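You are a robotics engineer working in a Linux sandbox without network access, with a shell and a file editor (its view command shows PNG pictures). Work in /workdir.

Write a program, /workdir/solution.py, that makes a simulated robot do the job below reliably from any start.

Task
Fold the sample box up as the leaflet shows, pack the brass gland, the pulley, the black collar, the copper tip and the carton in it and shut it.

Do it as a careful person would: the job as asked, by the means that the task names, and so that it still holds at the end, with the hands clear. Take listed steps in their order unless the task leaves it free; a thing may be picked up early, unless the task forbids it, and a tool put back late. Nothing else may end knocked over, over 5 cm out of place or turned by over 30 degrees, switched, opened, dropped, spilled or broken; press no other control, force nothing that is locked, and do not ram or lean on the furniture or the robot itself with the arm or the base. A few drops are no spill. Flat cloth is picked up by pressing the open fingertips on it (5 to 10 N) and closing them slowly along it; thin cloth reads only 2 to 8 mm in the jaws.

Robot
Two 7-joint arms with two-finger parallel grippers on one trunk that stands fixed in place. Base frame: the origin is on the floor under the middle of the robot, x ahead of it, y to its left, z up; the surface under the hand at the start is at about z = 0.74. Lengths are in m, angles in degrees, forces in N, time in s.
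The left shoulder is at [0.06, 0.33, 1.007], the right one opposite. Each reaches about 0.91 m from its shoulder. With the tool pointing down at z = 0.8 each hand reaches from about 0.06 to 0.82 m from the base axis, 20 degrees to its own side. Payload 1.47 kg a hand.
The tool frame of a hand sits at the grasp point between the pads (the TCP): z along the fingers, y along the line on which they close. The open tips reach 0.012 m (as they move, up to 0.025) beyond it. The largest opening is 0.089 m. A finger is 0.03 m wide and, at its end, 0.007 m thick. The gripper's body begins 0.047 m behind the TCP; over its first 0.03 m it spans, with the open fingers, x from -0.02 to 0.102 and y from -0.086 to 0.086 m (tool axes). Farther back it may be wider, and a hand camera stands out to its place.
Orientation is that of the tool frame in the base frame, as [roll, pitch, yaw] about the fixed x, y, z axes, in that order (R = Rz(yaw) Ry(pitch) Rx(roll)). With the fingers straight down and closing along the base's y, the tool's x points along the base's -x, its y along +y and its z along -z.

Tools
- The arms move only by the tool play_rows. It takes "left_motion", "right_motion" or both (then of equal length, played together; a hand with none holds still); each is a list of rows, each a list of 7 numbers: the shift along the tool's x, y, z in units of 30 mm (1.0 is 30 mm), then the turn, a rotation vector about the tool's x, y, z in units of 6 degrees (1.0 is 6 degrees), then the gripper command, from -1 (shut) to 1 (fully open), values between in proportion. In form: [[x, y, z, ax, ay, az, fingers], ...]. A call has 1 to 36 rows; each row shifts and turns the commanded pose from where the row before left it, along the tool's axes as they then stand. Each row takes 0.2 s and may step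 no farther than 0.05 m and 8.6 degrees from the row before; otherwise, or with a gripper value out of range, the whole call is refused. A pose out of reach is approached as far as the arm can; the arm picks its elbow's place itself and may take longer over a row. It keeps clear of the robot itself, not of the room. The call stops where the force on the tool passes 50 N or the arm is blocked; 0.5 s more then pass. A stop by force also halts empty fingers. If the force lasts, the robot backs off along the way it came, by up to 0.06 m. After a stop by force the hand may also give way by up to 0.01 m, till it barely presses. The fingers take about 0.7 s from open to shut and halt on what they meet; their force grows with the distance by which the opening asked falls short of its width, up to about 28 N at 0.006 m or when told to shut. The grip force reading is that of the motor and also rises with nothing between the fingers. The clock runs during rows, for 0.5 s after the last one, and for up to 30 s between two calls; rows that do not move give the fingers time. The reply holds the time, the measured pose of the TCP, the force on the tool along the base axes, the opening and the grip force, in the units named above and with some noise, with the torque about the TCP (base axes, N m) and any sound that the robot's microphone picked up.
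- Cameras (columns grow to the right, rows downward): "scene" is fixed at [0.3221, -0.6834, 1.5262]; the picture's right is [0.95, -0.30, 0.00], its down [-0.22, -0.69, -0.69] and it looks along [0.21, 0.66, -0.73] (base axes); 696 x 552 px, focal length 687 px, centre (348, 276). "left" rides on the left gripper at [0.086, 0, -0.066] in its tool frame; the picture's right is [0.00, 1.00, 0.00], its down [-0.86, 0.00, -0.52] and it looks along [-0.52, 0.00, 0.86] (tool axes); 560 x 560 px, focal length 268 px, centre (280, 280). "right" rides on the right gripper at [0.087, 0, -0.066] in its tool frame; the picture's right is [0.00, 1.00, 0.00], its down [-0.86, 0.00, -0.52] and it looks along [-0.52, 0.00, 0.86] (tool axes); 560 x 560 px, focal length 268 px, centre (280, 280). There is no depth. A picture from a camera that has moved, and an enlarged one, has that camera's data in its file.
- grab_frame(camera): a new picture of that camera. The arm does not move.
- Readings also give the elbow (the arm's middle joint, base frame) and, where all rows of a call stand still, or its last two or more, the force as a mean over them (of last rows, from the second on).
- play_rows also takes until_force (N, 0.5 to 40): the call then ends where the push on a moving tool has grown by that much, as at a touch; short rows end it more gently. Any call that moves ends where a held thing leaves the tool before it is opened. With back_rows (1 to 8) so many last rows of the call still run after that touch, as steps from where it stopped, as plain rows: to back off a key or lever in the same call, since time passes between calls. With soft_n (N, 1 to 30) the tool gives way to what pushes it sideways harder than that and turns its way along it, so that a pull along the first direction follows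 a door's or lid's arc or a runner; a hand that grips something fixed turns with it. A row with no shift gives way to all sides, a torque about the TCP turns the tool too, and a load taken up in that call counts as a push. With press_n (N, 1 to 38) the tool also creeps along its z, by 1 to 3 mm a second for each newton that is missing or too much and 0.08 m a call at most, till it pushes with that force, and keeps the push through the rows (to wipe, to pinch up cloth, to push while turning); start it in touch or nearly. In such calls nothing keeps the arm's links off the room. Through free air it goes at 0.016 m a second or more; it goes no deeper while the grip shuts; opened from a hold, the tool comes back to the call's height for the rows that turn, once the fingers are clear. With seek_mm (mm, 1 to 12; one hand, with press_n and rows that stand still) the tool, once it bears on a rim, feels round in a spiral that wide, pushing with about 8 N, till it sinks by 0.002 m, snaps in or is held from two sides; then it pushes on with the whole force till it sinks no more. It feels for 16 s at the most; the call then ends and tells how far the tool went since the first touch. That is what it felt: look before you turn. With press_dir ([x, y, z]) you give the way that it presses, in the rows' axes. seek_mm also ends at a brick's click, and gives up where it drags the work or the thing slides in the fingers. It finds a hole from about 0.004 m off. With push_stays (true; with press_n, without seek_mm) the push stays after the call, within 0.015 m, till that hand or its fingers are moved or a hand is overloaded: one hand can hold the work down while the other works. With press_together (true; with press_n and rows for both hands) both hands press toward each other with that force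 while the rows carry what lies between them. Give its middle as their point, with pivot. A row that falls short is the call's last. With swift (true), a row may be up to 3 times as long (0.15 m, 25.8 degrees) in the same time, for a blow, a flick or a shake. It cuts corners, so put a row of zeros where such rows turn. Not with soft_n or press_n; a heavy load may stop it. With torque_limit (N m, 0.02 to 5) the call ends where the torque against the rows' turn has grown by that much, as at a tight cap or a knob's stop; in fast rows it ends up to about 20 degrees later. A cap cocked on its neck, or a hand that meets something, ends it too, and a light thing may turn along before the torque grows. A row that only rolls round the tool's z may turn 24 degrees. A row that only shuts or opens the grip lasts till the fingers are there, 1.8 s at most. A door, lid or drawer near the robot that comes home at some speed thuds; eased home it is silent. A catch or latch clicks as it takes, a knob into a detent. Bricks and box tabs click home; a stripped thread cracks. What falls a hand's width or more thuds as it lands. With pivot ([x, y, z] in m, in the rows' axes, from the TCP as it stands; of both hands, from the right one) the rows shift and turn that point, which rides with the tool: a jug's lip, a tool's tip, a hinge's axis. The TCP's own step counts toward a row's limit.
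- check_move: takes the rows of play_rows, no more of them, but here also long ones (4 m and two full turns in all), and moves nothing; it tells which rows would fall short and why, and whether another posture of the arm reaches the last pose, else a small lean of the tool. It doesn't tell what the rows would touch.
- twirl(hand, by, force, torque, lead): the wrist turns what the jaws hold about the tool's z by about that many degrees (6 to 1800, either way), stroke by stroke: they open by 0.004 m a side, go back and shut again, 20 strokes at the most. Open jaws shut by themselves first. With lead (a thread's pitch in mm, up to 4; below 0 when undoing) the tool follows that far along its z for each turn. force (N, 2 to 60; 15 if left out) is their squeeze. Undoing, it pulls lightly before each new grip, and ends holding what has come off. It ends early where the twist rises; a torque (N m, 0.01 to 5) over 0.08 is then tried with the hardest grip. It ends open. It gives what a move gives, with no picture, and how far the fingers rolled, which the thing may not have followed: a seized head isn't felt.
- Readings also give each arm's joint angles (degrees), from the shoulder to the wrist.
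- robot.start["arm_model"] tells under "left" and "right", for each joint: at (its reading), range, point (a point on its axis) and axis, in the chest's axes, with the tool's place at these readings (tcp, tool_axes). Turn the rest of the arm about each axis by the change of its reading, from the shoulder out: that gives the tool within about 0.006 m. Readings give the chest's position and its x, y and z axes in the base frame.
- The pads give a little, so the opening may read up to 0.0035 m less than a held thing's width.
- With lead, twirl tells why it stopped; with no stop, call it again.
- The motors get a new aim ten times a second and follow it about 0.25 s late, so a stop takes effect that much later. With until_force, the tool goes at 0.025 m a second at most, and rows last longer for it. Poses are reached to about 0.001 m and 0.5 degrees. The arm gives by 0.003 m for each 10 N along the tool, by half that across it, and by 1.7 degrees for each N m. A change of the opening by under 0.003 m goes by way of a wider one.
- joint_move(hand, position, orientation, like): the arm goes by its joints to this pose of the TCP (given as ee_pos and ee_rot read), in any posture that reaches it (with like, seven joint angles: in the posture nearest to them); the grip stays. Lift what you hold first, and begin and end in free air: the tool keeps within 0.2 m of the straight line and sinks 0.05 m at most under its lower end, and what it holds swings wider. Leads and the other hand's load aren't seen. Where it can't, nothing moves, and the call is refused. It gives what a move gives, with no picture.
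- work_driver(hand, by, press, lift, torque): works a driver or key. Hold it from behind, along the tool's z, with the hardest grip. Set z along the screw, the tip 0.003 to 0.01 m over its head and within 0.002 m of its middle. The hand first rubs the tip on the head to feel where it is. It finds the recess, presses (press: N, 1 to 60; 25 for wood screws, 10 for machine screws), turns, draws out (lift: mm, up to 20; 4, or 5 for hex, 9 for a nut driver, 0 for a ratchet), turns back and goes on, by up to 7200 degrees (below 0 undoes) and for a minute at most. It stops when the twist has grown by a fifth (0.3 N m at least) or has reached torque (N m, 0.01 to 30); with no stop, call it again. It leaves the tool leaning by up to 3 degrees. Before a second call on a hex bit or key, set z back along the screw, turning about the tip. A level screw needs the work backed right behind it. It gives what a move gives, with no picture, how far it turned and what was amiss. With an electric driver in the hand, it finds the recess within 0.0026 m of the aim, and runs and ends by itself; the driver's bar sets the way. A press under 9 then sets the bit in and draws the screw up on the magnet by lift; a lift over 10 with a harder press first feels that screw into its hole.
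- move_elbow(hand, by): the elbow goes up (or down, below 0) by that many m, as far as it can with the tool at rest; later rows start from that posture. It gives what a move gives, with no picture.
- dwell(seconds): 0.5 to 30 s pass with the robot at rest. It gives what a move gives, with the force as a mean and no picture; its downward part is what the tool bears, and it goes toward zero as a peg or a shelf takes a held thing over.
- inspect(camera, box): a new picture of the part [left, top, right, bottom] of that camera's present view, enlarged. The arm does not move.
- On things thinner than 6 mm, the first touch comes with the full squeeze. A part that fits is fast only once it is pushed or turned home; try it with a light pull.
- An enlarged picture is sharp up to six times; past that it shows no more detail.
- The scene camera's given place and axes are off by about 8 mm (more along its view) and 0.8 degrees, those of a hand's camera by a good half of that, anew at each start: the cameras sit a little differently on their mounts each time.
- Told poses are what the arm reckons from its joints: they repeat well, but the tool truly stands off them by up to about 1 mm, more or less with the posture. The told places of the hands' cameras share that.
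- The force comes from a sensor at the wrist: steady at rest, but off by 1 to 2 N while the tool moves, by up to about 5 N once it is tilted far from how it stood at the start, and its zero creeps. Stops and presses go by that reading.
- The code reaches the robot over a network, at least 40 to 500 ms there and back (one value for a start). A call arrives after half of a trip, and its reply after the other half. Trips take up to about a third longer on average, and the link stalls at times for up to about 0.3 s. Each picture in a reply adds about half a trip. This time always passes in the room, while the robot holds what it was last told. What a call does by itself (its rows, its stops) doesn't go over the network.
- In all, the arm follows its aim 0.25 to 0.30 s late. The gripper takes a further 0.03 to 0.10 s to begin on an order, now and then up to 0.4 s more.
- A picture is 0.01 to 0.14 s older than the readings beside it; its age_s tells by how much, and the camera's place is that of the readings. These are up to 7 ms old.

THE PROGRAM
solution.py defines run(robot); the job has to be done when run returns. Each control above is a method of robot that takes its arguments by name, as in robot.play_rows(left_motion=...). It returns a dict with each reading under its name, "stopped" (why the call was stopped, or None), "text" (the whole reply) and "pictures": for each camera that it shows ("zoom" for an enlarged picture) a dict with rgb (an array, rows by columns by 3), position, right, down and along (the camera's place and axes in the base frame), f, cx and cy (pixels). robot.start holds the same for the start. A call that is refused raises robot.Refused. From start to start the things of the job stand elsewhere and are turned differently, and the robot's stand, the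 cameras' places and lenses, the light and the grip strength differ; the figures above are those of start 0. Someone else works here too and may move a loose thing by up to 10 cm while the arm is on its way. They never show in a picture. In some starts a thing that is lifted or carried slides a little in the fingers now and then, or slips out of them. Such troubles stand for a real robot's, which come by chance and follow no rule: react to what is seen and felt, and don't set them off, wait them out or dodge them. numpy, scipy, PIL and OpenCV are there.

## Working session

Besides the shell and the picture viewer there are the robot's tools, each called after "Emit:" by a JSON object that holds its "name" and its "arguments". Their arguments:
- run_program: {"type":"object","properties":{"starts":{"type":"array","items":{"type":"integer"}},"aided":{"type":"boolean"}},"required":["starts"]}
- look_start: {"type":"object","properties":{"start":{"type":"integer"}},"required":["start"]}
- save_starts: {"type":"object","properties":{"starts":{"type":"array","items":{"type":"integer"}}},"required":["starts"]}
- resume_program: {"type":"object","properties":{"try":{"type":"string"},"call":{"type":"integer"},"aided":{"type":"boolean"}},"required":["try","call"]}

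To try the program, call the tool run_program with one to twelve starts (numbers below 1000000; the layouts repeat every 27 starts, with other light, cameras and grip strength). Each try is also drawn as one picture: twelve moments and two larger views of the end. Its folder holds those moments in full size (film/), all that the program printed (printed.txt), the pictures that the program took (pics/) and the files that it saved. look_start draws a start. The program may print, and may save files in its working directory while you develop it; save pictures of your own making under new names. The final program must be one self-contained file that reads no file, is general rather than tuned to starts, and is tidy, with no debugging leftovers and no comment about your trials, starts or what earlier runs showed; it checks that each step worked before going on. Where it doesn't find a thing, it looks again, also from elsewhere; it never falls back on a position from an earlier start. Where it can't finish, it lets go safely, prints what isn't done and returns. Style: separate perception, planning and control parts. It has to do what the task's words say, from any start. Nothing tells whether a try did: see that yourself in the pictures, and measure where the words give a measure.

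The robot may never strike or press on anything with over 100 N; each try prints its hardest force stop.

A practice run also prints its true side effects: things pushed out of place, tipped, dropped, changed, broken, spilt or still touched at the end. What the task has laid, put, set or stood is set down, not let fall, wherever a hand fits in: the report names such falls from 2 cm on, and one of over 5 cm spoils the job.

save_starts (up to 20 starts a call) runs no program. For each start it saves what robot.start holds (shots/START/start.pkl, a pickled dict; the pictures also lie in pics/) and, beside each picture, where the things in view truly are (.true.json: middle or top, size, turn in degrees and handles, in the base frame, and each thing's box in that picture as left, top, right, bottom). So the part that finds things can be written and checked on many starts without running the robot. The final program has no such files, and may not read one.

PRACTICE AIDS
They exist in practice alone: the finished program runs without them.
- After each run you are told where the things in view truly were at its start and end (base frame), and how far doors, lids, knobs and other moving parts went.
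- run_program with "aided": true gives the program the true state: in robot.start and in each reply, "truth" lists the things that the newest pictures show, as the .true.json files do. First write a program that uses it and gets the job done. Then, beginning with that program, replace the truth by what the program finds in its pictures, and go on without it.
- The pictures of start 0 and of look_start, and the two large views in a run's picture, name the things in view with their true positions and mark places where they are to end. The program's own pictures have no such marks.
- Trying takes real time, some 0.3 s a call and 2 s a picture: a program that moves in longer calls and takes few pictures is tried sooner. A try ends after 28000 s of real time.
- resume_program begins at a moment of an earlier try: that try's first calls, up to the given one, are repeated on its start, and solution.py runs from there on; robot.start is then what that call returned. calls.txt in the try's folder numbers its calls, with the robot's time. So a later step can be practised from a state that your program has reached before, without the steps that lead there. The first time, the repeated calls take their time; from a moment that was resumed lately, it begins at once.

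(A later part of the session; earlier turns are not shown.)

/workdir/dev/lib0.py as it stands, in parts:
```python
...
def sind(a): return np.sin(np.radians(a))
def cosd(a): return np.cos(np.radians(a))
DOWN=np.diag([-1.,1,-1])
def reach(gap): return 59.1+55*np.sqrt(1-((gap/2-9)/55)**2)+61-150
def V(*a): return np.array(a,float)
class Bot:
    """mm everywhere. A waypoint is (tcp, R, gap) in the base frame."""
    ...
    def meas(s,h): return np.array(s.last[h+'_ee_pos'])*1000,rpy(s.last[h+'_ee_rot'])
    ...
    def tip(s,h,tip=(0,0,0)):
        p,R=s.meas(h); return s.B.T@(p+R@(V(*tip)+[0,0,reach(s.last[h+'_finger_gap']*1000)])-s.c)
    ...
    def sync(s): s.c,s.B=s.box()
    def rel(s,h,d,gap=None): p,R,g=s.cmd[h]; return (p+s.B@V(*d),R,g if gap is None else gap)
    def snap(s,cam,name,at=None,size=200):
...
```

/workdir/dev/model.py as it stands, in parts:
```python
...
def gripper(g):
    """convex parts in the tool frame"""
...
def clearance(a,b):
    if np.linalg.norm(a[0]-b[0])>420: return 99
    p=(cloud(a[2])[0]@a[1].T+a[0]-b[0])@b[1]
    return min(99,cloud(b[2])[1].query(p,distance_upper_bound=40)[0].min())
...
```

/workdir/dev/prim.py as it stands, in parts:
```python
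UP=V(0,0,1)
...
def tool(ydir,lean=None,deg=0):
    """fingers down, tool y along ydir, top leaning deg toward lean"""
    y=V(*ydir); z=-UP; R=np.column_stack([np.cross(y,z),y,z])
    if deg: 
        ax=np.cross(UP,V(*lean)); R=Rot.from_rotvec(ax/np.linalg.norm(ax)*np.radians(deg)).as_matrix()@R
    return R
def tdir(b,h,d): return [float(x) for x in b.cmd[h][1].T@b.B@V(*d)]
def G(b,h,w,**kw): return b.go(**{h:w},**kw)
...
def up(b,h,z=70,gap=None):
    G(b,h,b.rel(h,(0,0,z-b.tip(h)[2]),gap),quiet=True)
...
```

```bash
cd /workdir && cat dev/e8.py dev/e9.py dev/e10.py; cat tools/mk.sh tools/last.sh tools/m.py
```

```text
def sides(b):
    b.go(left=(V(380,400,1000),DOWN,89),right=(V(330,-480,1000),DOWN,89),quiet=True)
    b.snap('scene','f0'); b.sync()
    side(b,'right'); up(b,'left',80); b.sync()
    side(b,'left'); b.sync()
    ear(b,'left',-1); ear(b,'left',1,150)
    up(b,'right',80)
    b.go(right=b.P((0,-150,80),DOWN,0),left=b.P((0,50,80),tool((0,1,0),(0,1,0),12),0),quiet=True)
    hold(b,'left',0,50,tool((0,1,0),(0,1,0),12),15); b.sync()
    ear(b,'right',-1); ear(b,'right',1,150)
    up(b,'left',80)
def frontlift(b):
    RH=tool((-1,0,0),(1,0.5,0),10); v=0
    RP=RL(6)
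    b.go(left=[b.P((30,120,100),RH,0),b.P((30,0,70),RH,0)],right=[b.P((-140,-150,120),RP,60),b.P((-140,v,90),RP,60)],quiet=True)
    hold(b,'left',30,0,RH,30); b.sync()
    h='right'; H=(-117.4,v,1.5); e=V(-1,0,0); L=45.8
    flift(b,h,H,e,L,RP,angles=(15,30,45,60),N=12)
    G(b,h,[b.rel(h,e*42)]); b.sync()
    up(b,'left',20); RH=tool((-1,0,0),(0.3,1,0),14)
    hold(b,'left',48,42,RH,25,hi=20); b.sync()
def roll(b):
    h='right'; w=c_edge(b,0,24,60); b.off=np.zeros(3)
    G(b,h,[(w[0]-b.B@V(8,0,0),*w[1:]),w])
    servo(b,h,[c_edge(b,p/16,p,60) for p in (32,40,48,56)])
    servo(b,h,[c_edge(b,p/16,p,50) for p in (64,72,78)])
    for a,p in ((10,80),(20,83),(35,88),(50,95),(65,103),(78,112)):
        servo(b,h,[c_f(b,-1,a,p,30,max(24,50-a))])
    b.snap('scene','g0',(-40,0,30),260)
    servo(b,h,[c_f(b,-1,78,114,30,g) for g in (20,16,12,8,4,0,0)])
    servo(b,h,[c_f(b,1,80,92,30,0,0)])
    servo(b,h,[c_f(b,1,80,92,30,g,0) for g in (4,8,12,16,20,24,28,32,36,40,44,48,48)])
    b.snap('scene','g1',(-40,0,30),260)
    for a,p in ((80,110),(81,125),(82,140),(84,152),(86,162),(88,170)):
        q,n=chain(a,p,30)
        servo(b,h,[c_f(b,1,a,p,30,q[0]+74+44*cosd(a),0)])
    b.snap('scene','g2',(-40,0,30),260)
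def run(robot):
    b=Bot(robot); sides(b); frontlift(b); roll(b)
def spin(b,h,pt,yaws,gap):
    return [b.P(pt,rz(y)@DOWN,gap) for y in yaws]
def frontlift(b):
    RH=tool((0,-1,0),(1,0.5,0),10); v=-10
    RP=RL(6)
    b.go(left=spin(b,'left',(30,150,120),(0,90,179),0),right=spin(b,'right',(-100,-170,130),(0,-90,-180,-270),60),ang=23,quiet=True)
    b.go(left=[b.P((30,v,70),RH,0)],right=[b.P((-140,v,90),RP,60)],quiet=True)
    hold(b,'left',30,v,RH,30); b.sync()
    h='right'; H=(-117.4,v,1.5); e=V(-1,0,0); L=45.8
    flift(b,h,H,e,L,RP,angles=(15,30,45,60),N=12)
    G(b,h,[b.rel(h,e*42)]); b.sync()
    up(b,'left',20); RH=tool((0,-1,0),(0.3,1,0),14)
    hold(b,'left',42,42,RH,25,hi=20); b.sync()
def roll(b):
    h='right'; w=c_edge(b,0,24,60); b.off=np.zeros(3)
    G(b,h,[(w[0]-b.B@V(8,0,0),*w[1:]),w])
    servo(b,h,[c_edge(b,p/16,p,60) for p in (32,40,48,56)])
    servo(b,h,[c_edge(b,p/16,p,50) for p in (64,72,78)])
    for a,p in ((10,80),(20,83),(35,88),(50,97),(63,108),(73,118)):
        servo(b,h,[c_f(b,-1,a,p,30,max(24,50-a))])
    servo(b,h,[c_f(b,-1,73,118,30,g) for g in (20,16,12,8,4,0,0)])
    servo(b,h,[c_f(b,1,75,98,30,0,0)])
    servo(b,h,[c_f(b,1,75,98,30,g,0) for g in (4,8,12,16,20,24,28,32,36,40,44,48,52,52)])
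    for a,p,u1 in ((76,115,-94),(78,130,-94),(82,142,-92),(88,150,-80),(90,158,-72),(90,168,-70.6)):
        q,n=chain(a,p,31)
        servo(b,h,[c_f(b,1,a,p,31,q[0]-u1,0)])
    R=RL(0)
    for g,w in ((12,19),(6,17),(0,13),(0,10)):
        G(b,h,[b.P((-65.8,-15,w),R,g)]*3)
    G(b,h,[b.rel(h,(0,0,0),10.5)]*3)
    up(b,'left',80); RH=tool((0,-1,0),(0,1,0),15)
    G(b,'left',[b.P((-64,66,80),RH,0),b.P((-64,66,56),RH,0)])
    for N in (10,20,30):
        G(b,'left',[b.rel('left',(0,0,0))]*7,press_n=N,press_dir=tdir(b,'left',-UP))
    up(b,'left',80)
    G(b,h,[b.rel(h,(0,0,0),30)]*3); up(b,h,90)
    b.snap('scene','g2',(-40,0,30),260)
def run(robot):
    b=Bot(robot); frontlift(b); roll(b)
def pinch_side(b,h,u=10):
    s=SG[h]; R=tool((0,-1,0),(0,s,0),0)
    G(b,h,[b.P((u,s*60,75),R,50),b.P((u,s*90,75),R,50),b.P((u,s*90,16),R,50)],quiet=True)
    G(b,h,[b.P((u,s*np.interp(g,(10,40),(86.6,90)),16),R,g) for g in (40,30,20,10,0,0)],quiet=True)
    G(b,h,[b.rel(h,(0,0,0))]*6,press_n=15,push_stays=True)
def roll(b):
    h='right'; w=c_edge(b,0,24,60); b.off=np.zeros(3)
    G(b,h,[(w[0]-b.B@V(8,0,0),*w[1:]),w])
    G(b,h,[c_edge(b,p/16,p,60) for p in (32,40,48,56)]+[c_edge(b,p/16,p,50) for p in (64,72)])
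    for a,p in ((15,72),(35,72),(55,74),(75,78),(92,84),(93,100),(93,118),(92,132)):
        G(b,h,[c_f(b,-1,a,p,30,36)])
    G(b,h,[c_f(b,-1,85,90,32,36),c_f(b,-1,65,60,32,36),c_f(b,-1,40,45,32,50)])
    up(b,h,95)
    b.snap('scene','g1',(-40,0,30),260)
def run(robot):
    b=Bot(robot); up(b,'left',75); pinch_side(b,'left'); b.sync(); roll(b)
cd /workdir; cat dev/model.py dev/lib0.py dev/prim.py "$@" > solution.py; python3 -c "import solution"
d=$(ls -d /workdir/runs/*|tail -1); echo $d; cut -c1-${1:-260} $d/printed.txt
from PIL import Image
import sys
out=sys.argv[1]; n=int(sys.argv[2]); sc=float(sys.argv[3])
ims=[Image.open(f).convert('RGB') for f in sys.argv[4:]]
ims=[i.resize((int(i.width*sc),int(i.height*sc)),Image.LANCZOS) for i in ims]
w=max(i.width for i in ims);h=max(i.height for i in ims)
M=Image.new('RGB',(w*n,h*((len(ims)+n-1)//n)))
for k,i in enumerate(ims): M.paste(i,(w*(k%n),h*(k//n)))
M.save(out)
```

```bash
cd /workdir && ls start0/pics shots/11 shots/11/pics; cat shots/11/pics/000_scene.true.json | head -120; ls runs/026_start11 runs/026_start11/film
```

```text
shots/11:
pics
start.pkl

shots/11/pics:
000_left.json
000_left.png
000_left.true.json
000_right.json
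000_right.png
000_right.true.json
000_scene.json
000_scene.png
000_scene.true.json

start0/pics:
000_left.json
000_left.png
000_right.json
000_right.png
000_scene.json
000_scene.png
{"time_s": 0.0, "things": [{"name": "sample box", "centre": [0.503, 0.021, 0.741], "size": [0.173, 0.138, 0.003], "yaw": -101.0, "tilt": 0, "foot_top_z": [0.74, 0.743], "box": [262, 252, 342, 326]}, {"name": "brass gland", "centre": [0.526, 0.219, 0.753], "size": [0.037, 0.032, 0.026], "yaw": -54.0, "tilt": 0, "foot_top_z": [0.74, 0.766], "box": [282, 205, 300, 224]}, {"name": "sample box inside", "top": [0.505, 0.021, 0.743], "size": [0.146, 0.101], "yaw": -101.0}, {"name": "pulley", "centre": [0.592, 0.441, 0.75], "size": [0.048, 0.048, 0.02], "yaw": -177.0, "tilt": 0, "foot_top_z": [0.74, 0.76], "box": [299, 142, 310, 161]}, {"name": "black collar", "centre": [0.609, 0.279, 0.749], "size": [0.038, 0.038, 0.018], "yaw": 46.0, "tilt": 0, "foot_top_z": [0.74, 0.758], "box": [314, 183, 332, 200]}, {"name": "copper tip", "centre": [0.416, -0.266, 0.755], "size": [0.028, 0.028, 0.03], "yaw": 46.0, "tilt": 0, "foot_top_z": [0.74, 0.77], "box": [274, 418, 294, 442]}, {"name": "carton", "centre": [0.558, -0.275, 0.751], "size": [0.058, 0.036, 0.022], "yaw": 36.0, "tilt": 0, "foot_top_z": [0.74, 0.762], "box": [358, 389, 400, 435]}, {"name": "sample box right side", "centre": [0.483, -0.086, 0.741], "moves": "turns", "axis": [-0.98, 0.18, 0.0], "pivot": [0.487, -0.064, 0.741], "now": 0.0, "shut_open": [90.0, 0.0], "box": [263, 319, 343, 346]}, {"name": "sample box right front ear", "centre": [0.39, -0.069, 0.741], "handles": [[0.369, -0.06, 0.741]], "moves": "turns", "axis": [0.18, 0.98, 0.0], "pivot": [0.418, -0.075, 0.741], "now": -0.0, "shut_open": [90.0, 0.0], "box": [228, 326, 264, 347]}, {"name":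 "sample box right back ear", "centre": [0.572, -0.103, 0.741], "handles": [[0.592, -0.102, 0.741]], "moves": "turns", "axis": [-0.18, -0.98, 0.0], "pivot": [0.547, -0.099, 0.741], "now": 0.0, "shut_open": [90.0, 0.0], "box": [341, 318, 373, 339]}, {"name": "sample box left front ear", "centre": [0.43, 0.146, 0.741], "handles": [[0.407, 0.141, 0.741]], "moves": "turns", "axis": [0.18, 0.98, 0.0], "pivot": [0.459, 0.141, 0.741], "now": -0.0, "shut_open": [90.0, 0.0], "box": [234, 242, 255, 258]}, {"name": "sample box left side", "centre": [0.523, 0.128, 0.741], "moves": "turns", "axis": [0.98, -0.18, 0.0], "pivot": [0.519, 0.106, 0.741], "now": 0.0, "shut_open": [90.0, 0.0], "box": [281, 236, 334, 255]}, {"name": "sample box front wall", "centre": [0.413, 0.038, 0.741], "moves": "turns", "axis": [0.18, 0.98, 0.0], "pivot": [0.435, 0.034, 0.741], "now": -0.0, "shut_open": [90.0, 0.0], "box": [235, 256, 263, 328]}, {"name": "sample box wall top", "centre": [0.387, 0.043, 0.741], "moves": "turns", "axis": [0.18, 0.98, 0.0], "pivot": [0.391, 0.042, 0.741], "now": -0.0, "shut_open": [90.0, 0.0], "box": [231, 259, 239, 327]}, {"name": "sample box inner wall", "centre": [0.362, 0.047, 0.741], "handles": [[0.348, 0.05, 0.741]], "moves": "turns", "axis": [0.18, 0.98, 0.0], "pivot": [0.384, 0.043, 0.741], "now": 0.0, "shut_open": [90.0, 0.0], "box": [205, 259, 236, 327]}, {"name": "sample box back wall", "centre": [0.593, 0.004, 0.741], "moves": "turns", "axis": [-0.18, -0.98, 0.0], "pivot": [0.571, 0.008, 0.741], "now": -0.0, "shut_open": [90.0, 0.0], "box": [336, 250, 369, 320]}]}runs/026_start11:
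calls.txt
film
film.png
g0.png
pics
printed.txt
solution.py

runs/026_start11/film:
00_161s.png
01_161s.png
02_170s.png
03_170s.png
04_170s.png
05_170s.png
06_173s.png
07_173s.png
08_173s.png
09_173s.png
10_177s.png
11_177s.png
```

View /workdir/start0/pics/000_scene.png

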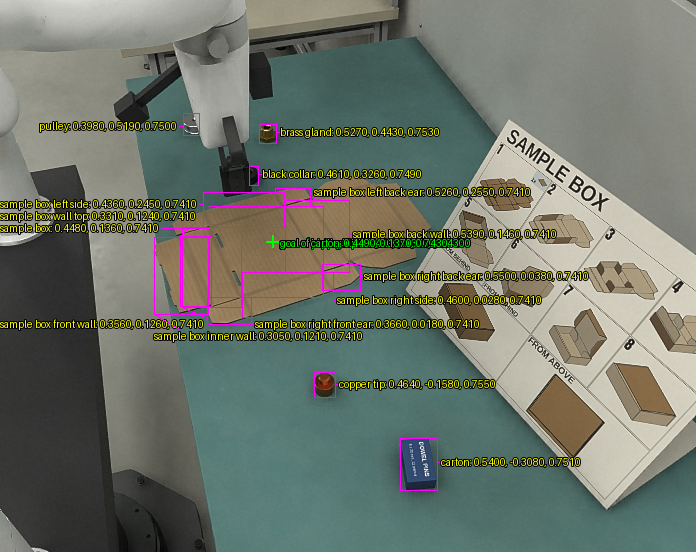

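```bash
cd /workdir && tail -22 runs/026_start11/calls.txt | cut -c1-200; cut -c1-250 runs/026_start11/printed.txt | tail -30; tail -25 runs/026_start11/solution.py
```

```text
89 151.0 s inspect
90 152.8 s play_rows
91 154.1 s play_rows
92 155.6 s play_rows
93 156.9 s play_rows
94 158.3 s play_rows
95 159.2 s play_rows
96 160.6 s play_rows
97 160.7 s inspect
98 162.1 s play_rows
99 163.4 s play_rows
100 164.7 s play_rows
101 166.3 s play_rows
102 167.4 s play_rows
103 168.5 s play_rows
104 169.6 s play_rows
105 171.7 s play_rows
106 173.0 s play_rows
107 173.1 s grab_frame
108 173.3 s inspect
109 175.4 s play_rows
110 177.3 s play_rows
1 t162 R tip[-61.4   0.6  19.8] F[ 3.6 -1.2  1.4] g17.6  wt=27 iw=133 fw=90 lbe=70 lfe=90 rfe=90 ls=90 rbe=71 rs=90 box(0,0,0;-0,0)
2 t163 R tip[-62.5   0.7  19.8] F[5.1 0.  1.2] g15.1  wt=33 iw=131 fw=91 lbe=70 lfe=90 rfe=90 ls=90 rbe=71 rs=90 box(0,0,0;-0,0)
3 t165 R tip[-63.2   0.7  19.6] F[ 3.8 -1.2  3.3] g14.0  wt=38 iw=129 fw=91 lbe=70 lfe=90 rfe=90 ls=90 rbe=71 rs=90 box(0,0,0;-0,0)
4 t166 R tip[-64.6   0.7  18.3] F[-0.4 -4.   8.9] g11.2  wt=48 iw=126 fw=91 lbe=70 lfe=90 rfe=90 ls=90 rbe=71 rs=90 box(0,0,0;-0,0)
5 t167 R tip[-65.6   0.7  17.2] F[-3.7 -6.9 15.8] g9.4  wt=57 iw=122 fw=91 lbe=70 lfe=90 rfe=90 ls=90 rbe=71 rs=90 box(0,0,0;-0,0)
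6 t168 R tip[-65.4   0.9  17. ] F[-6.2 -9.5 23.5] g9.4  wt=58 iw=121 fw=91 lbe=70 lfe=90 rfe=90 ls=90 rbe=71 rs=90 box(0,0,0;-0,0)
7 t170 R tip[-65.3   1.2  16.5] F[ -8.5 -11.5  30.1] g9.4  wt=59 iw=120 fw=91 lbe=70 lfe=90 rfe=90 ls=90 rbe=71 rs=90 box(0,0,0;-0,0)
8 t172 R tip[-65.1   1.2  16.6] F[-1.9  0.2 -0.4] g9.4  wt=59 iw=120 fw=91 lbe=70 lfe=90 rfe=90 ls=90 rbe=71 rs=90 box(0,0,0;0,0)
9 t173 R tip[-65.    1.1  16.6] F[ 0.6  0.4 -0.3] g9.4  wt=59 iw=120 fw=91 lbe=70 lfe=90 rfe=90 ls=90 rbe=71 rs=90 box(1,0,0;0,0)
11 t175 R tip[-65.7   1.8   1. ] F[ 1.5 -0.7  6.6] g30.2  fw=90 iw=122 wt=50 lbe=70 lfe=90 rfe=90 ls=90 rbe=71 rs=89 box(1,0,0;0,0)
12 t177 R tip[-66.9   0.9  64.4] F[-0.2 -0.4 -0.6] g29.5  lbe=70 iw=75 wt=32 fw=51 ls=79 lfe=78 rfe=78 rbe=71 rs=79 box(1,0,0;0,0)
Traceback (most recent call last):
  File "solution.py", line 246, in run
    G(b,h,[b.P((-65.6,0,80),R,30)])
    ~^^^^^^^^^^^^^^^^^^^^^^^^^^^^^^
  File "solution.py", line 169, in G
    def G(b,h,w,**kw): return b.go(**{h:w},**kw)
                              ~~~~^^^^^^^^^^^^^^
  File "solution.py", line 127, in go
    if np.linalg.norm(e)>(25 if h in s.dirty else 4): s.report(D,o); raise RuntimeError(f'off {h} {e}')
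                                                                     ^^^^^^^^^^^^^^^^^^^^^^^^^^^^^^^^^^
RuntimeError: off right [ -0.8   1.1 -15.6]
RL=lambda l:tool((1,0,0),(-1,0,0),l)
def c_edge(b,a,phi,gap,s=11,l=6,v=0):
    p,n=chain(a,phi,42.4); return b.P((p[0]+s*sind(l),v,p[1]-s*cosd(l)),RL(l),gap,(0,-gap/2,0))
def c_f(b,k,a,phi,d,gap,l=6,v=0,wt=None):
    p,n=chain(a,phi,d,wt); return b.P((p[0],v,p[1]),RL(l),gap,(0,k*gap/2,0))
def servo(b,h,wps,lim=6,**kw):
    off=getattr(b,'off',np.zeros(3))
    o=G(b,h,[(p+off,R,g) for p,R,g in wps],**kw)
    if o['stopped'] and 'held thing' in o['stopped']: o=G(b,h,[(wps[-1][0]+off,*wps[-1][1:])],**kw)
    e=b.cmd[h][0]-b.meas(h)[0]; b.off=e*min(1,lim/max(np.linalg.norm(e),1e-6))
    return o
def run(robot):
    b=Bot(robot); h='right'; R=RL(0)
    for g in (15,8,0):
        G(b,h,[b.P((-70.6+max(g,10)/2,0,21),R,g)]*3)
    for k in range(4):
        G(b,h,[b.rel(h,(0,0,-4),0)]*2)
    for g in (4,7):
        G(b,h,[b.rel(h,(0,0,0),g)]*3)
    b.snap('scene','g0',(-40,0,30),200)
    G(b,h,[b.P((-65.6,0,12),R,g) for g in (10,20,30,30)])
    G(b,h,[b.P((-65.6,0,80),R,30)])
    up(b,'left',80)
    b.go(left=(V(380,400,1000),DOWN,89),right=(V(330,-480,1000),DOWN,89),quiet=True)
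    b.snap('scene','g1',(-20,0,30),200); print(b.angles())
```

```bash
cd /workdir && cat > /tmp/c1.py <<'E'
exec(open('dev/model.py').read()); exec(open('dev/lib0.py').read()); exec(open('dev/prim.py').read())
def P(pt,R,g): return (V(*pt)-R@V(0,0,reach(g)),R,g)
r=P((-65,1,16.6),tool((1,0,0)),9)
for yd in ((0,1,0),(0,-1,0),(-1,0,0),(1,0,0)):
  for lean in ((1,0,0),(1,1,0),(0,1,0),(-1,1,0),(-1,0,0)):
    print(yd,lean,[round(float(clearance(P((-65,72,48),tool(yd,lean,d),0),r))) for d in (15,25,35,45,55)])
E
python3 /tmp/c1.py
```

```text
(0, 1, 0) (1, 0, 0) [0, 0, 1, 1, 1]
(0, 1, 0) (1, 1, 0) [0, 0, 1, 2, 8]
(0, 1, 0) (0, 1, 0) [0, 0, 0, 0, 0]
(0, 1, 0) (-1, 1, 0) [0, 1, 1, 3, 9]
(0, 1, 0) (-1, 0, 0) [0, 1, 1, 1, 1]
(0, -1, 0) (1, 0, 0) [0, 1, 1, 1, 1]
(0, -1, 0) (1, 1, 0) [0, 1, 1, 2, 8]
(0, -1, 0) (0, 1, 0) [0, 0, 0, 0, 0]
(0, -1, 0) (-1, 1, 0) [0, 1, 1, 3, 9]
(0, -1, 0) (-1, 0, 0) [0, 1, 0, 1, 1]
(-1, 0, 0) (1, 0, 0) [0, 1, 0, 1, 3]
(-1, 0, 0) (1, 1, 0) [0, 0, 0, 1, 1]
(-1, 0, 0) (0, 1, 0) [0, 0, 0, 1, 11]
(-1, 0, 0) (-1, 1, 0) [1, 0, 0, 1, 1]
(-1, 0, 0) (-1, 0, 0) [0, 1, 0, 1, 2]
(1, 0, 0) (1, 0, 0) [1, 1, 0, 1, 2]
(1, 0, 0) (1, 1, 0) [1, 1, 0, 1, 1]
(1, 0, 0) (0, 1, 0) [0, 0, 0, 1, 11]
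(1, 0, 0) (-1, 1, 0) [1, 1, 0, 1, 1]
(1, 0, 0) (-1, 0, 0) [0, 1, 1, 1, 2]
```

```bash
cd /workdir && cat > dev/e11.py <<'E'
def run(robot):
    b=Bot(robot); b.both=True; h='right'
    print(b.tip('left'),b.tip('right'))
    b.cmd[h]=(*b.meas(h),4)
    G(b,'left',b.rel('left',(0,15,70)),quiet=True)
    R=tool((-1,0,0),(0,1,0),60); tp=(-15,0,0)
    G(b,'left',[b.P((-65,170,120),tool((-1,0,0)),0),b.P((-65,130,100),R,0,tp),b.P((-65.6,68,60),R,0,tp),b.P((-65.6,68,54),R,0,tp)])
    G(b,h,[b.rel(h,(0,0,0),10.5)]*3)
    for N in (8,15,22,30):
        o=G(b,'left',[b.rel('left',(0,0,0))]*7,press_n=N,press_dir=tdir(b,'left',-UP)); print(o.keys()) if N==8 else 0
    b.snap('scene','g0',(-40,0,30),200)
    G(b,'left',b.rel('left',(0,60,40)))
    G(b,h,[b.rel(h,(0,0,0),30)]*3); up(b,h,90)
    b.snap('scene','g2',(-40,0,30),260)
E
sh tools/mk.sh dev/e11.py
```

```text
(no output)
```

Emit:
{"name": "resume_program", "arguments": {"try": "026_start11", "call": 105, "aided": true}}

```text
start 11: the program crashed; ended at 173 s after 1 calls; force stops 0; side effects: sample box front is still touched; sample box inner is still touched; picture: runs/030_start11/film.png
truly, at the start (base frame, m): sample box middle [0.503, 0.021, 0.741], turned -101.0 degrees; brass gland middle [0.526, 0.219, 0.753], turned -54.0 degrees; sample box inside top [0.505, 0.021, 0.743], turned -101.0 degrees; pulley middle [0.592, 0.441, 0.75], turned -177.0 degrees; black collar middle [0.609, 0.279, 0.749], turned 46.0 degrees; copper tip middle [0.416, -0.266, 0.755], turned 46.0 degrees; carton middle [0.558, -0.275, 0.751], turned 36.0 degrees; sample box right side middle [0.483, -0.086, 0.741], turned to 0.0 degrees (shut 90.0, open 0.0); sample box right front ear middle [0.39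, -0.069, 0.741], turned to -0.0 degrees (shut 90.0, open 0.0); sample box right back ear middle [0.572, -0.103, 0.741], turned to 0.0 degrees (shut 90.0, open 0.0); sample box left front ear middle [0.43, 0.146, 0.741], turned to -0.0 degrees (shut 90.0, open 0.0); sample box left side middle [0.523, 0.128, 0.741], turned to 0.0 degrees (shut 90.0, open 0.0); sample box front wall middle [0.413, 0.038, 0.741], turned to -0.0 degrees (shut 90.0, open 0.0); sample box wall top middle [0.387, 0.043, 0.741], turned to -0.0 degrees (shut 90.0, open 0.0); sample box inner wall middle [0.362, 0.047, 0.741], turned to 0.0 degrees (shut 90.0, open 0.0); sample box back wall middle [0.593, 0.004, 0.741], turned to -0.0 degrees (shut 90.0, open 0.0)
truly, at the end (base frame, m): sample box middle [0.521, 0.021, 0.742], turned -102.0 degrees; brass gland middle [0.526, 0.219, 0.753], turned -54.0 degrees; sample box inside top [0.522, 0.02, 0.743], turned -102.0 degrees; pulley middle [0.592, 0.441, 0.75], turned -177.0 degrees; copper tip middle [0.416, -0.266, 0.755], turned 46.0 degrees; carton middle [0.558, -0.275, 0.751], turned 36.0 degrees; sample box wall top middle [0.456, 0.034, 0.788], turned to 59.4 degrees (shut 90.0, open 0.0); sample box inner wall middle [0.459, 0.034, 0.768], turned to 120.0 degrees (shut 90.0, open 0.0); sample box front wall middle [0.453, 0.035, 0.764], turned to 90.6 degrees (shut 90.0, open 0.0); sample box left front ear middle [0.468, 0.091, 0.764], turned to 90.0 degrees (shut 90.0, open 0.0); sample box left back ear middle [0.606, 0.066, 0.764], turned to 70.0 degrees (shut 90.0, open 0.0); sample box left side middle [0.538, 0.105, 0.764], turned to 90.5 degrees (shut 90.0, open 0.0); sample box back wall middle [0.61, 0.002, 0.742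], turned to 0.0 degrees (shut 90.0, open 0.0); sample box right side middle [0.503, -0.064, 0.764], turned to 90.5 degrees (shut 90.0, open 0.0); sample box right back ear middle [0.58, -0.056, 0.764], turned to 70.7 degrees (shut 90.0, open 0.0); sample box left lid wing middle [0.718, 0.08, 0.742], turned to 0.0 degrees (shut 90.0, open 0.0)
truly, parts that move: sample box right side turns from 90 (shut) to 0 (open) degrees: 0 at the start, 0 to 90.5 on the way, 90.5 at the end; sample box right front ear turns from 90 (shut) to 0 (open) degrees: -0 at the start, -0 to -0 on the way, -0 at the end; sample box right back ear turns from 90 (shut) to 0 (open) degrees: 0 at the start, 0 to 70.8 on the way, 70.7 at the end; sample box left front ear turns from 90 (shut) to 0 (open) degrees: -0 at the start, -0 to 90 on the way, 90 at the end; sample box left side turns from 90 (shut) to 0 (open) degrees: 0 at the start, 0 to 90.5 on the way, 90.5 at the end; sample box front wall turns from 90 (shut) to 0 (open) degrees: -0 at the start, -0 to 90.7 on the way, 90.6 at the end; sample box wall top turns from 90 (shut) to 0 (open) degrees: -0 at the start, -0 to 59.4 on the way, 59.4 at the end; sample box inner wall turns from 90 (shut) to 0 (open) degrees: 0 at the start, 0 to 134.1 on the way, 120 at the end
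[51.8 35.9  5.1] [-65.6   1.3  16.4]
   off left [-4.1  4.4 -1.4]
   !! hands clearance 0
Traceback (most recent call last):
  File "solution.py", line 243, in run
    G(b,'left',[b.P((-65,170,120),tool((-1,0,0)),0),b.P((-65,130,100),R,0,tp),b.P((-65.6,68,60),R,0,tp),b.P((-65.6,68,54),R,0,tp)])
    ~^^^^^^^^^^^^^^^^^^^^^^^^^^^^^^^^^^^^^^^^^^^^^^^^^^^^^^^^^^^^^^^^^^^^^^^^^^^^^^^^^^^^^^^^^^^^^^^^^^^^^^^^^^^^^^^^^^^^^^^^^^^^^^
  File "solution.py", line 170, in G
    def G(b,h,w,**kw): return b.go(**{h:w},**kw)
                              ~~~~^^^^^^^^^^^^^^
  File "solution.py", line 104, in go
    if cl<2 and not getattr(s,'touch',False): raise RuntimeError('hands meet')
                                              ^^^^^^^^^^^^^^^^^^^^^^^^^^^^^^^^
RuntimeError: hands meet
```

```bash
cd /workdir && python3 - <<'E'
s=open('dev/e11.py').read()
s=s.replace("[b.P((-65,170,120),tool((-1,0,0)),0),b.P((-65,130,100),R,0,tp),b.P((-65.6,68,60),R,0,tp),b.P((-65.6,68,54),R,0,tp)]","[b.P((50,200,110),DOWN,0),b.P((-20,230,110),R,0,tp),b.P((-65,160,80),R,0,tp),b.P((-65.6,72,58),R,0,tp),b.P((-65.6,72,54),R,0,tp)]")
open('dev/e11.py','w').write(s)
E
sh tools/mk.sh dev/e11.py
```

```text
(no output)
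```

Emit:
{"name": "resume_program", "arguments": {"try": "026_start11", "call": 105, "aided": true}}

```text
start 11: the program crashed; ended at 174 s after 1 calls; force stops 0; side effects: sample box front is still touched; sample box inner is still touched; picture: runs/031_start11/film.png
truly, at the start (base frame, m): sample box middle [0.503, 0.021, 0.741], turned -101.0 degrees; brass gland middle [0.526, 0.219, 0.753], turned -54.0 degrees; sample box inside top [0.505, 0.021, 0.743], turned -101.0 degrees; pulley middle [0.592, 0.441, 0.75], turned -177.0 degrees; black collar middle [0.609, 0.279, 0.749], turned 46.0 degrees; copper tip middle [0.416, -0.266, 0.755], turned 46.0 degrees; carton middle [0.558, -0.275, 0.751], turned 36.0 degrees; sample box right side middle [0.483, -0.086, 0.741], turned to 0.0 degrees (shut 90.0, open 0.0); sample box right front ear middle [0.39, -0.069, 0.741], turned to -0.0 degrees (shut 90.0, open 0.0); sample box right back ear middle [0.572, -0.103, 0.741], turned to 0.0 degrees (shut 90.0, open 0.0); sample box left front ear middle [0.43, 0.146, 0.741], turned to -0.0 degrees (shut 90.0, open 0.0); sample box left side middle [0.523, 0.128, 0.741], turned to 0.0 degrees (shut 90.0, open 0.0); sample box front wall middle [0.413, 0.038, 0.741], turned to -0.0 degrees (shut 90.0, open 0.0); sample box wall top middle [0.387, 0.043, 0.741], turned to -0.0 degrees (shut 90.0, open 0.0); sample box inner wall middle [0.362, 0.047, 0.741], turned to 0.0 degrees (shut 90.0, open 0.0); sample box back wall middle [0.593, 0.004, 0.741], turned to -0.0 degrees (shut 90.0, open 0.0)
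truly, at the end (base frame, m): sample box middle [0.52, 0.021, 0.742], turned -102.0 degrees; brass gland middle [0.526, 0.219, 0.753], turned -54.0 degrees; sample box inside top [0.522, 0.02, 0.743], turned -102.0 degrees; pulley middle [0.592, 0.441, 0.75], turned -177.0 degrees; copper tip middle [0.416, -0.266, 0.755], turned 46.0 degrees; carton middle [0.558, -0.275, 0.751], turned 36.0 degrees; sample box wall top middle [0.456, 0.034, 0.788], turned to 59.5 degrees (shut 90.0, open 0.0); sample box inner wall middle [0.459, 0.034, 0.768], turned to 119.9 degrees (shut 90.0, open 0.0); sample box front wall middle [0.453, 0.035, 0.764], turned to 90.6 degrees (shut 90.0, open 0.0); sample box left front ear middle [0.468, 0.091, 0.764], turned to 90.0 degrees (shut 90.0, open 0.0); sample box left back ear middle [0.606, 0.066, 0.764], turned to 70.0 degrees (shut 90.0, open 0.0); sample box left side middle [0.538, 0.105, 0.764], turned to 90.5 degrees (shut 90.0, open 0.0); sample box back wall middle [0.61, 0.002, 0.742], turned to 0.0 degrees (shut 90.0, open 0.0); sample box right side middle [0.502, -0.064, 0.764], turned to 90.5 degrees (shut 90.0, open 0.0); sample box right back ear middle [0.58, -0.055, 0.764], turned to 70.7 degrees (shut 90.0, open 0.0); sample box left lid wing middle [0.718, 0.08, 0.742], turned to 0.0 degrees (shut 90.0, open 0.0)
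truly, parts that move: sample box right side turns from 90 (shut) to 0 (open) degrees: 0 at the start, 0 to 90.5 on the way, 90.5 at the end; sample box right front ear turns from 90 (shut) to 0 (open) degrees: -0 at the start, -0 to -0 on the way, -0 at the end; sample box right back ear turns from 90 (shut) to 0 (open) degrees: 0 at the start, 0 to 70.8 on the way, 70.7 at the end; sample box left front ear turns from 90 (shut) to 0 (open) degrees: -0 at the start, -0 to 90 on the way, 90 at the end; sample box left side turns from 90 (shut) to 0 (open) degrees: 0 at the start, 0 to 90.5 on the way, 90.5 at the end; sample box front wall turns from 90 (shut) to 0 (open) degrees: -0 at the start, -0 to 90.6 on the way, 90.6 at the end; sample box wall top turns from 90 (shut) to 0 (open) degrees: -0 at the start, -0 to 59.5 on the way, 59.5 at the end; sample box inner wall turns from 90 (shut) to 0 (open) degrees: 0 at the start, 0 to 120 on the way, 119.9 at the end
[51.8 35.9  5.1] [-65.6   1.3  16.4]
   off left [-4.2  4.4 -1.5]
   !! hands clearance 0
Traceback (most recent call last):
  File "solution.py", line 243, in run
    G(b,'left',[b.P((50,200,110),DOWN,0),b.P((-20,230,110),R,0,tp),b.P((-65,160,80),R,0,tp),b.P((-65.6,72,58),R,0,tp),b.P((-65.6,72,54),R,0,tp)])
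    ~^^^^^^^^^^^^^^^^^^^^^^^^^^^^^^^^^^^^^^^^^^^^^^^^^^^^^^^^^^^^^^^^^^^^^^^^^^^^^^^^^^^^^^^^^^^^^^^^^^^^^^^^^^^^^^^^^^^^^^^^^^^^^^^^^^^^^^^^^^^^
  File "solution.py", line 170, in G
    def G(b,h,w,**kw): return b.go(**{h:w},**kw)
                              ~~~~^^^^^^^^^^^^^^
  File "solution.py", line 104, in go
    if cl<2 and not getattr(s,'touch',False): raise RuntimeError('hands meet')
                                              ^^^^^^^^^^^^^^^^^^^^^^^^^^^^^^^^
RuntimeError: hands meet
```

```bash
cd /workdir && sh tools/last.sh
```

```text
/workdir/runs/031_start11
[51.8 35.9  5.1] [-65.6   1.3  16.4]
   off left [-4.2  4.4 -1.5]
   !! hands clearance 0
Traceback (most recent call last):
  File "solution.py", line 243, in run
    G(b,'left',[b.P((50,200,110),DOWN,0),b.P((-20,230,110),R,0,tp),b.P((-65,160,80),R,0,tp),b.P((-65.6,72,58),R,0,tp),b.P((-65.6,72,54),R,0,tp)])
    ~^^^^^^^^^^^^^^^^^^^^^^^^^^^^^^^^^^^^^^^^^^^^^^^^^^^^^^^^^^^^^^^^^^^^^^^^^^^^^^^^^^^^^^^^^^^^^^^^^^^^^^^^^^^^^^^^^^^^^^^^^^^^^^^^^^^^^^^^^^^^
  File "solution.py", line 170, in G
    def G(b,h,w,**kw): return b.go(**{h:w},**kw)
                              ~~~~^^^^^^^^^^^^^^
  File "solution.py", line 104, in go
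    if cl<2 and not getattr(s,'touch',False): raise RuntimeError('hands meet')
                                              ^^^^^^^^^^^^^^^^^^^^^^^^^^^^^^^^
RuntimeError: hands meet
```

```bash
cd /workdir && cat > /tmp/c1.py <<'E'
exec(open('dev/model.py').read()); exec(open('dev/lib0.py').read()); exec(open('dev/prim.py').read())
def P(pt,R,g,tp=(0,0,0)): return (V(*pt)-R@(V(*tp)+V(0,0,reach(g))),R,g)
r=P((-65,1,16.6),tool((1,0,0)),9)
for d in (60,65,70,75):
  R=tool((-1,0,0),(0,1,0),d)
  print(d,[round(float(clearance(P((-65,v,w),R,0,(-15,0,0)),r))) for v,w in ((160,70),(100,60),(72,56),(72,50),(62,50),(55,50))], [ (k,round(float((q@R.T+P((-65,72,48),R,0,(-15,0,0))[0])[:,2].min()))) for k,q in gripper(0).items()])
E
python3 /tmp/c1.py
```

```text
60 [99, 4, 1, 2, 0, 1] [('fing-1', 48), ('kn-1', 78), ('fing1', 48), ('kn1', 78), ('body', 78), ('back', 68), ('cam', 166), ('strut', 147), ('wrist', 112)]
65 [99, 6, 1, 4, 1, 1] [('fing-1', 48), ('kn-1', 73), ('fing1', 48), ('kn1', 73), ('body', 72), ('back', 59), ('cam', 163), ('strut', 140), ('wrist', 97)]
70 [99, 8, 2, 8, 5, 2] [('fing-1', 48), ('kn-1', 69), ('fing1', 48), ('kn1', 69), ('body', 66), ('back', 49), ('cam', 159), ('strut', 131), ('wrist', 82)]
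75 [99, 9, 6, 12, 10, 8] [('fing-1', 48), ('kn-1', 64), ('fing1', 48), ('kn1', 64), ('body', 60), ('back', 39), ('cam', 154), ('strut', 122), ('wrist', 67)]
```

```bash
cd /workdir && cat > dev/e11.py <<'E'
def run(robot):
    b=Bot(robot); h='right'
    b.cmd[h]=(*b.meas(h),4)
    G(b,'left',b.rel('left',(0,15,70)),quiet=True)
    G(b,'left',b.P((50,250,110),DOWN,0),quiet=True); b.sync()
    h0=30
    for th,dz in ((0,12),(4,12),(8,12),(12,12),(16,12),(20,12),(24,12),(28,12)):
        g=(9.6+h0*sind(th))/cosd(th)
        p,R,_=b.P((-70.6,1,46.5-dz),tool((1,0,0),(1,0,0),th),g,(0,-g/2,-h0))
        o=G(b,h,[(p,R,0)]*2); print(o['right_gripper_force'],o['right_torque'])
    b.snap('scene','g0',(-40,0,30),200)
    G(b,h,[(*b.meas(h),40)]*3); up(b,h,90)
    b.snap('scene','g2',(-40,0,30),260)
E
sh tools/mk.sh dev/e11.py
```

```text
(no output)
```

Emit:
{"name": "resume_program", "arguments": {"try": "026_start11", "call": 105, "aided": true}}

```text
start 11: the program ran to its end; ended at 188 s after 15 calls; force stops 0; side effects: sample box front is still touched; sample box inner is still touched; picture: runs/032_start11/film.png
truly, at the start (base frame, m): sample box middle [0.503, 0.021, 0.741], turned -101.0 degrees; brass gland middle [0.526, 0.219, 0.753], turned -54.0 degrees; sample box inside top [0.505, 0.021, 0.743], turned -101.0 degrees; pulley middle [0.592, 0.441, 0.75], turned -177.0 degrees; black collar middle [0.609, 0.279, 0.749], turned 46.0 degrees; copper tip middle [0.416, -0.266, 0.755], turned 46.0 degrees; carton middle [0.558, -0.275, 0.751], turned 36.0 degrees; sample box right side middle [0.483, -0.086, 0.741], turned to 0.0 degrees (shut 90.0, open 0.0); sample box right front ear middle [0.39, -0.069, 0.741],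 turned to -0.0 degrees (shut 90.0, open 0.0); sample box right back ear middle [0.572, -0.103, 0.741], turned to 0.0 degrees (shut 90.0, open 0.0); sample box left front ear middle [0.43, 0.146, 0.741], turned to -0.0 degrees (shut 90.0, open 0.0); sample box left side middle [0.523, 0.128, 0.741], turned to 0.0 degrees (shut 90.0, open 0.0); sample box front wall middle [0.413, 0.038, 0.741], turned to -0.0 degrees (shut 90.0, open 0.0); sample box wall top middle [0.387, 0.043, 0.741], turned to -0.0 degrees (shut 90.0, open 0.0); sample box inner wall middle [0.362, 0.047, 0.741], turned to 0.0 degrees (shut 90.0, open 0.0); sample box back wall middle [0.593, 0.004, 0.741], turned to -0.0 degrees (shut 90.0, open 0.0)
truly, at the end (base frame, m): sample box middle [0.506, 0.027, 0.8], turned -102.0 degrees; sample box inside top [0.508, 0.027, 0.801], turned -102.0 degrees; black collar middle [0.609, 0.279, 0.749], turned 46.0 degrees; copper tip middle [0.416, -0.266, 0.755], turned 46.0 degrees; carton middle [0.558, -0.275, 0.751], turned 36.0 degrees; sample box inner wall middle [0.466, 0.036, 0.849], turned to 98.4 degrees (shut 90.0, open 0.0); sample box wall top middle [0.451, 0.039, 0.865], turned to 35.0 degrees (shut 90.0, open 0.0); sample box front wall middle [0.445, 0.041, 0.84], turned to 84.7 degrees (shut 90.0, open 0.0); sample box left front ear middle [0.463, 0.097, 0.84], turned to 89.0 degrees (shut 90.0, open 0.0); sample box right front ear middle [0.437, -0.018, 0.84], turned to 89.0 degrees (shut 90.0, open 0.0); sample box left side middle [0.531, 0.112, 0.822], turned to 87.1 degrees (shut 90.0, open 0.0); sample box right side middle [0.493, -0.06, 0.822], turned to 87.1 degrees (shut 90.0, open 0.0); sample box left back ear middle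 [0.596, 0.073, 0.804], turned to 69.8 degrees (shut 90.0, open 0.0); sample box right back ear middle [0.569, -0.051, 0.804], turned to 70.6 degrees (shut 90.0, open 0.0); sample box back wall middle [0.593, 0.008, 0.777], turned to 2.2 degrees (shut 90.0, open 0.0); sample box left lid wing middle [0.7, 0.086, 0.76], turned to 0.0 degrees (shut 90.0, open 0.0)
truly, parts that move: sample box right side turns from 90 (shut) to 0 (open) degrees: 0 at the start, 0 to 90.5 on the way, 87.1 at the end; sample box right front ear turns from 90 (shut) to 0 (open) degrees: -0 at the start, -0 to 90 on the way, 89 at the end; sample box right back ear turns from 90 (shut) to 0 (open) degrees: 0 at the start, 0 to 70.8 on the way, 70.6 at the end; sample box left front ear turns from 90 (shut) to 0 (open) degrees: -0 at the start, -0 to 90 on the way, 89 at the end; sample box left side turns from 90 (shut) to 0 (open) degrees: 0 at the start, 0 to 90.5 on the way, 87.1 at the end; sample box front wall turns from 90 (shut) to 0 (open) degrees: -0 at the start, -0 to 90.6 on the way, 84.7 at the end; sample box wall top turns from 90 (shut) to 0 (open) degrees: -0 at the start, -0 to 60.3 on the way, 35 at the end; sample box inner wall turns from 90 (shut) to 0 (open) degrees: 0 at the start, 0 to 120 on the way, 98.4 at the end
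   off left [-4.5  4.4 -1.7]
3 t177 R tip[-63.2   2.7  16.2] F[-5.3 -4.6 21.8] g9.4  wt=60 iw=120 fw=91 lfe=90 ls=90 rs=90 lbe=70 rbe=71 box(3,2,0;-0,0)
28.1 [-0.2, 0.2, -0.08]
4 t178 R tip[-62.4   3.6  16.1] F[-3.  -3.5 20.2] g9.7  wt=60 iw=120 fw=91 lfe=90 ls=90 rs=90 lbe=70 rbe=71 box(4,2,0;-0,0)
27.8 [-0.42, -0.61, -0.12]
5 t179 R tip[-63.6   3.9  15.8] F[-4.2 -4.8 20.7] g11.5  wt=60 iw=120 fw=91 lfe=90 ls=90 rs=90 lbe=70 rbe=71 box(4,2,0;-0,0)
27.6 [-0.17, -0.77, -0.05]
6 t180 R tip[-64.4   3.6  15.5] F[-4.7 -5.8 22.3] g14.0  wt=60 iw=119 fw=91 lfe=90 ls=90 rs=90 lbe=70 rbe=71 box(4,2,0;-0,0)
27.7 [0.01, -0.8, 0.0]
7 t181 R tip[-65.5   3.8  15.2] F[-5.  -5.9 22.9] g15.8  wt=60 iw=119 fw=91 lfe=90 ls=90 rs=90 lbe=70 rbe=71 box(4,2,0;-0,0)
27.9 [-0.06, -0.81, -0.07]
8 t182 R tip[-66.5   3.9  14.9] F[-5.4 -5.9 23.4] g18.4  wt=60 iw=119 fw=91 lfe=90 ls=90 rs=90 lbe=70 rbe=71 box(4,2,0;-0,0)
27.3 [0.0, -0.85, -0.2]
9 t183 R tip[-67.5   3.8  14.8] F[-4.8 -6.2 23.6] g20.9  iw=119 wt=60 fw=91 lfe=90 ls=90 rs=90 lbe=70 rbe=71 box(3,3,0;-0,0)
28.2 [-0.1, -0.87, -0.17]
10 t184 R tip[-68.4   4.1  14.2] F[-5.2 -6.7 24.7] g23.0  iw=119 wt=60 fw=91 lfe=90 ls=90 rs=90 lbe=70 rbe=71 box(3,3,0;-0,0)
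27.4 [-0.04, -0.92, -0.23]
12 t186 R tip[-67.2   3.6  14.8] F[ 0.9 -1.2  0.3] g40.7  iw=107 wt=40 fw=87 lfe=89 rfe=89 ls=88 rs=88 lbe=70 rbe=71 box(-2,3,0;-0,0)
```

```bash
cd /workdir && cat > dev/e11.py <<'E'
def run(robot):
    b=Bot(robot); b.both=True; h='right'
    b.cmd[h]=(*b.meas(h),4)
    G(b,'left',b.rel('left',(0,15,70)),quiet=True)
    R=tool((-1,0,0),(0,1,0),75); tp=(-15,0,0)
    G(b,'left',[b.P((50,230,110),DOWN,0),b.P((-20,260,110),R,0,tp),b.P((-65,160,70),R,0,tp),b.P((-65,70,54),R,0,tp)])
    G(b,h,[b.rel(h,(0,0,0),10.5)]*3)
    for N in (8,15,22,30):
        o=G(b,'left',[b.rel('left',(0,0,0))]*7,press_n=N,press_dir=tdir(b,'left',-UP)); print(o.keys()) if N==8 else 0
    b.snap('scene','g0',(-40,0,30),200)
    G(b,'left',b.rel('left',(0,0,20)));G(b,'left',b.rel('left',(0,100,10)))
    G(b,h,[b.rel(h,(0,0,0),30)]*3); up(b,h,90)
    b.snap('scene','g2',(-40,0,30),260)
E
sh tools/mk.sh dev/e11.py; sed -i 's/if cl<2 and not/if cl<-1 and not/' solution.py
```

```text
(no output)
```

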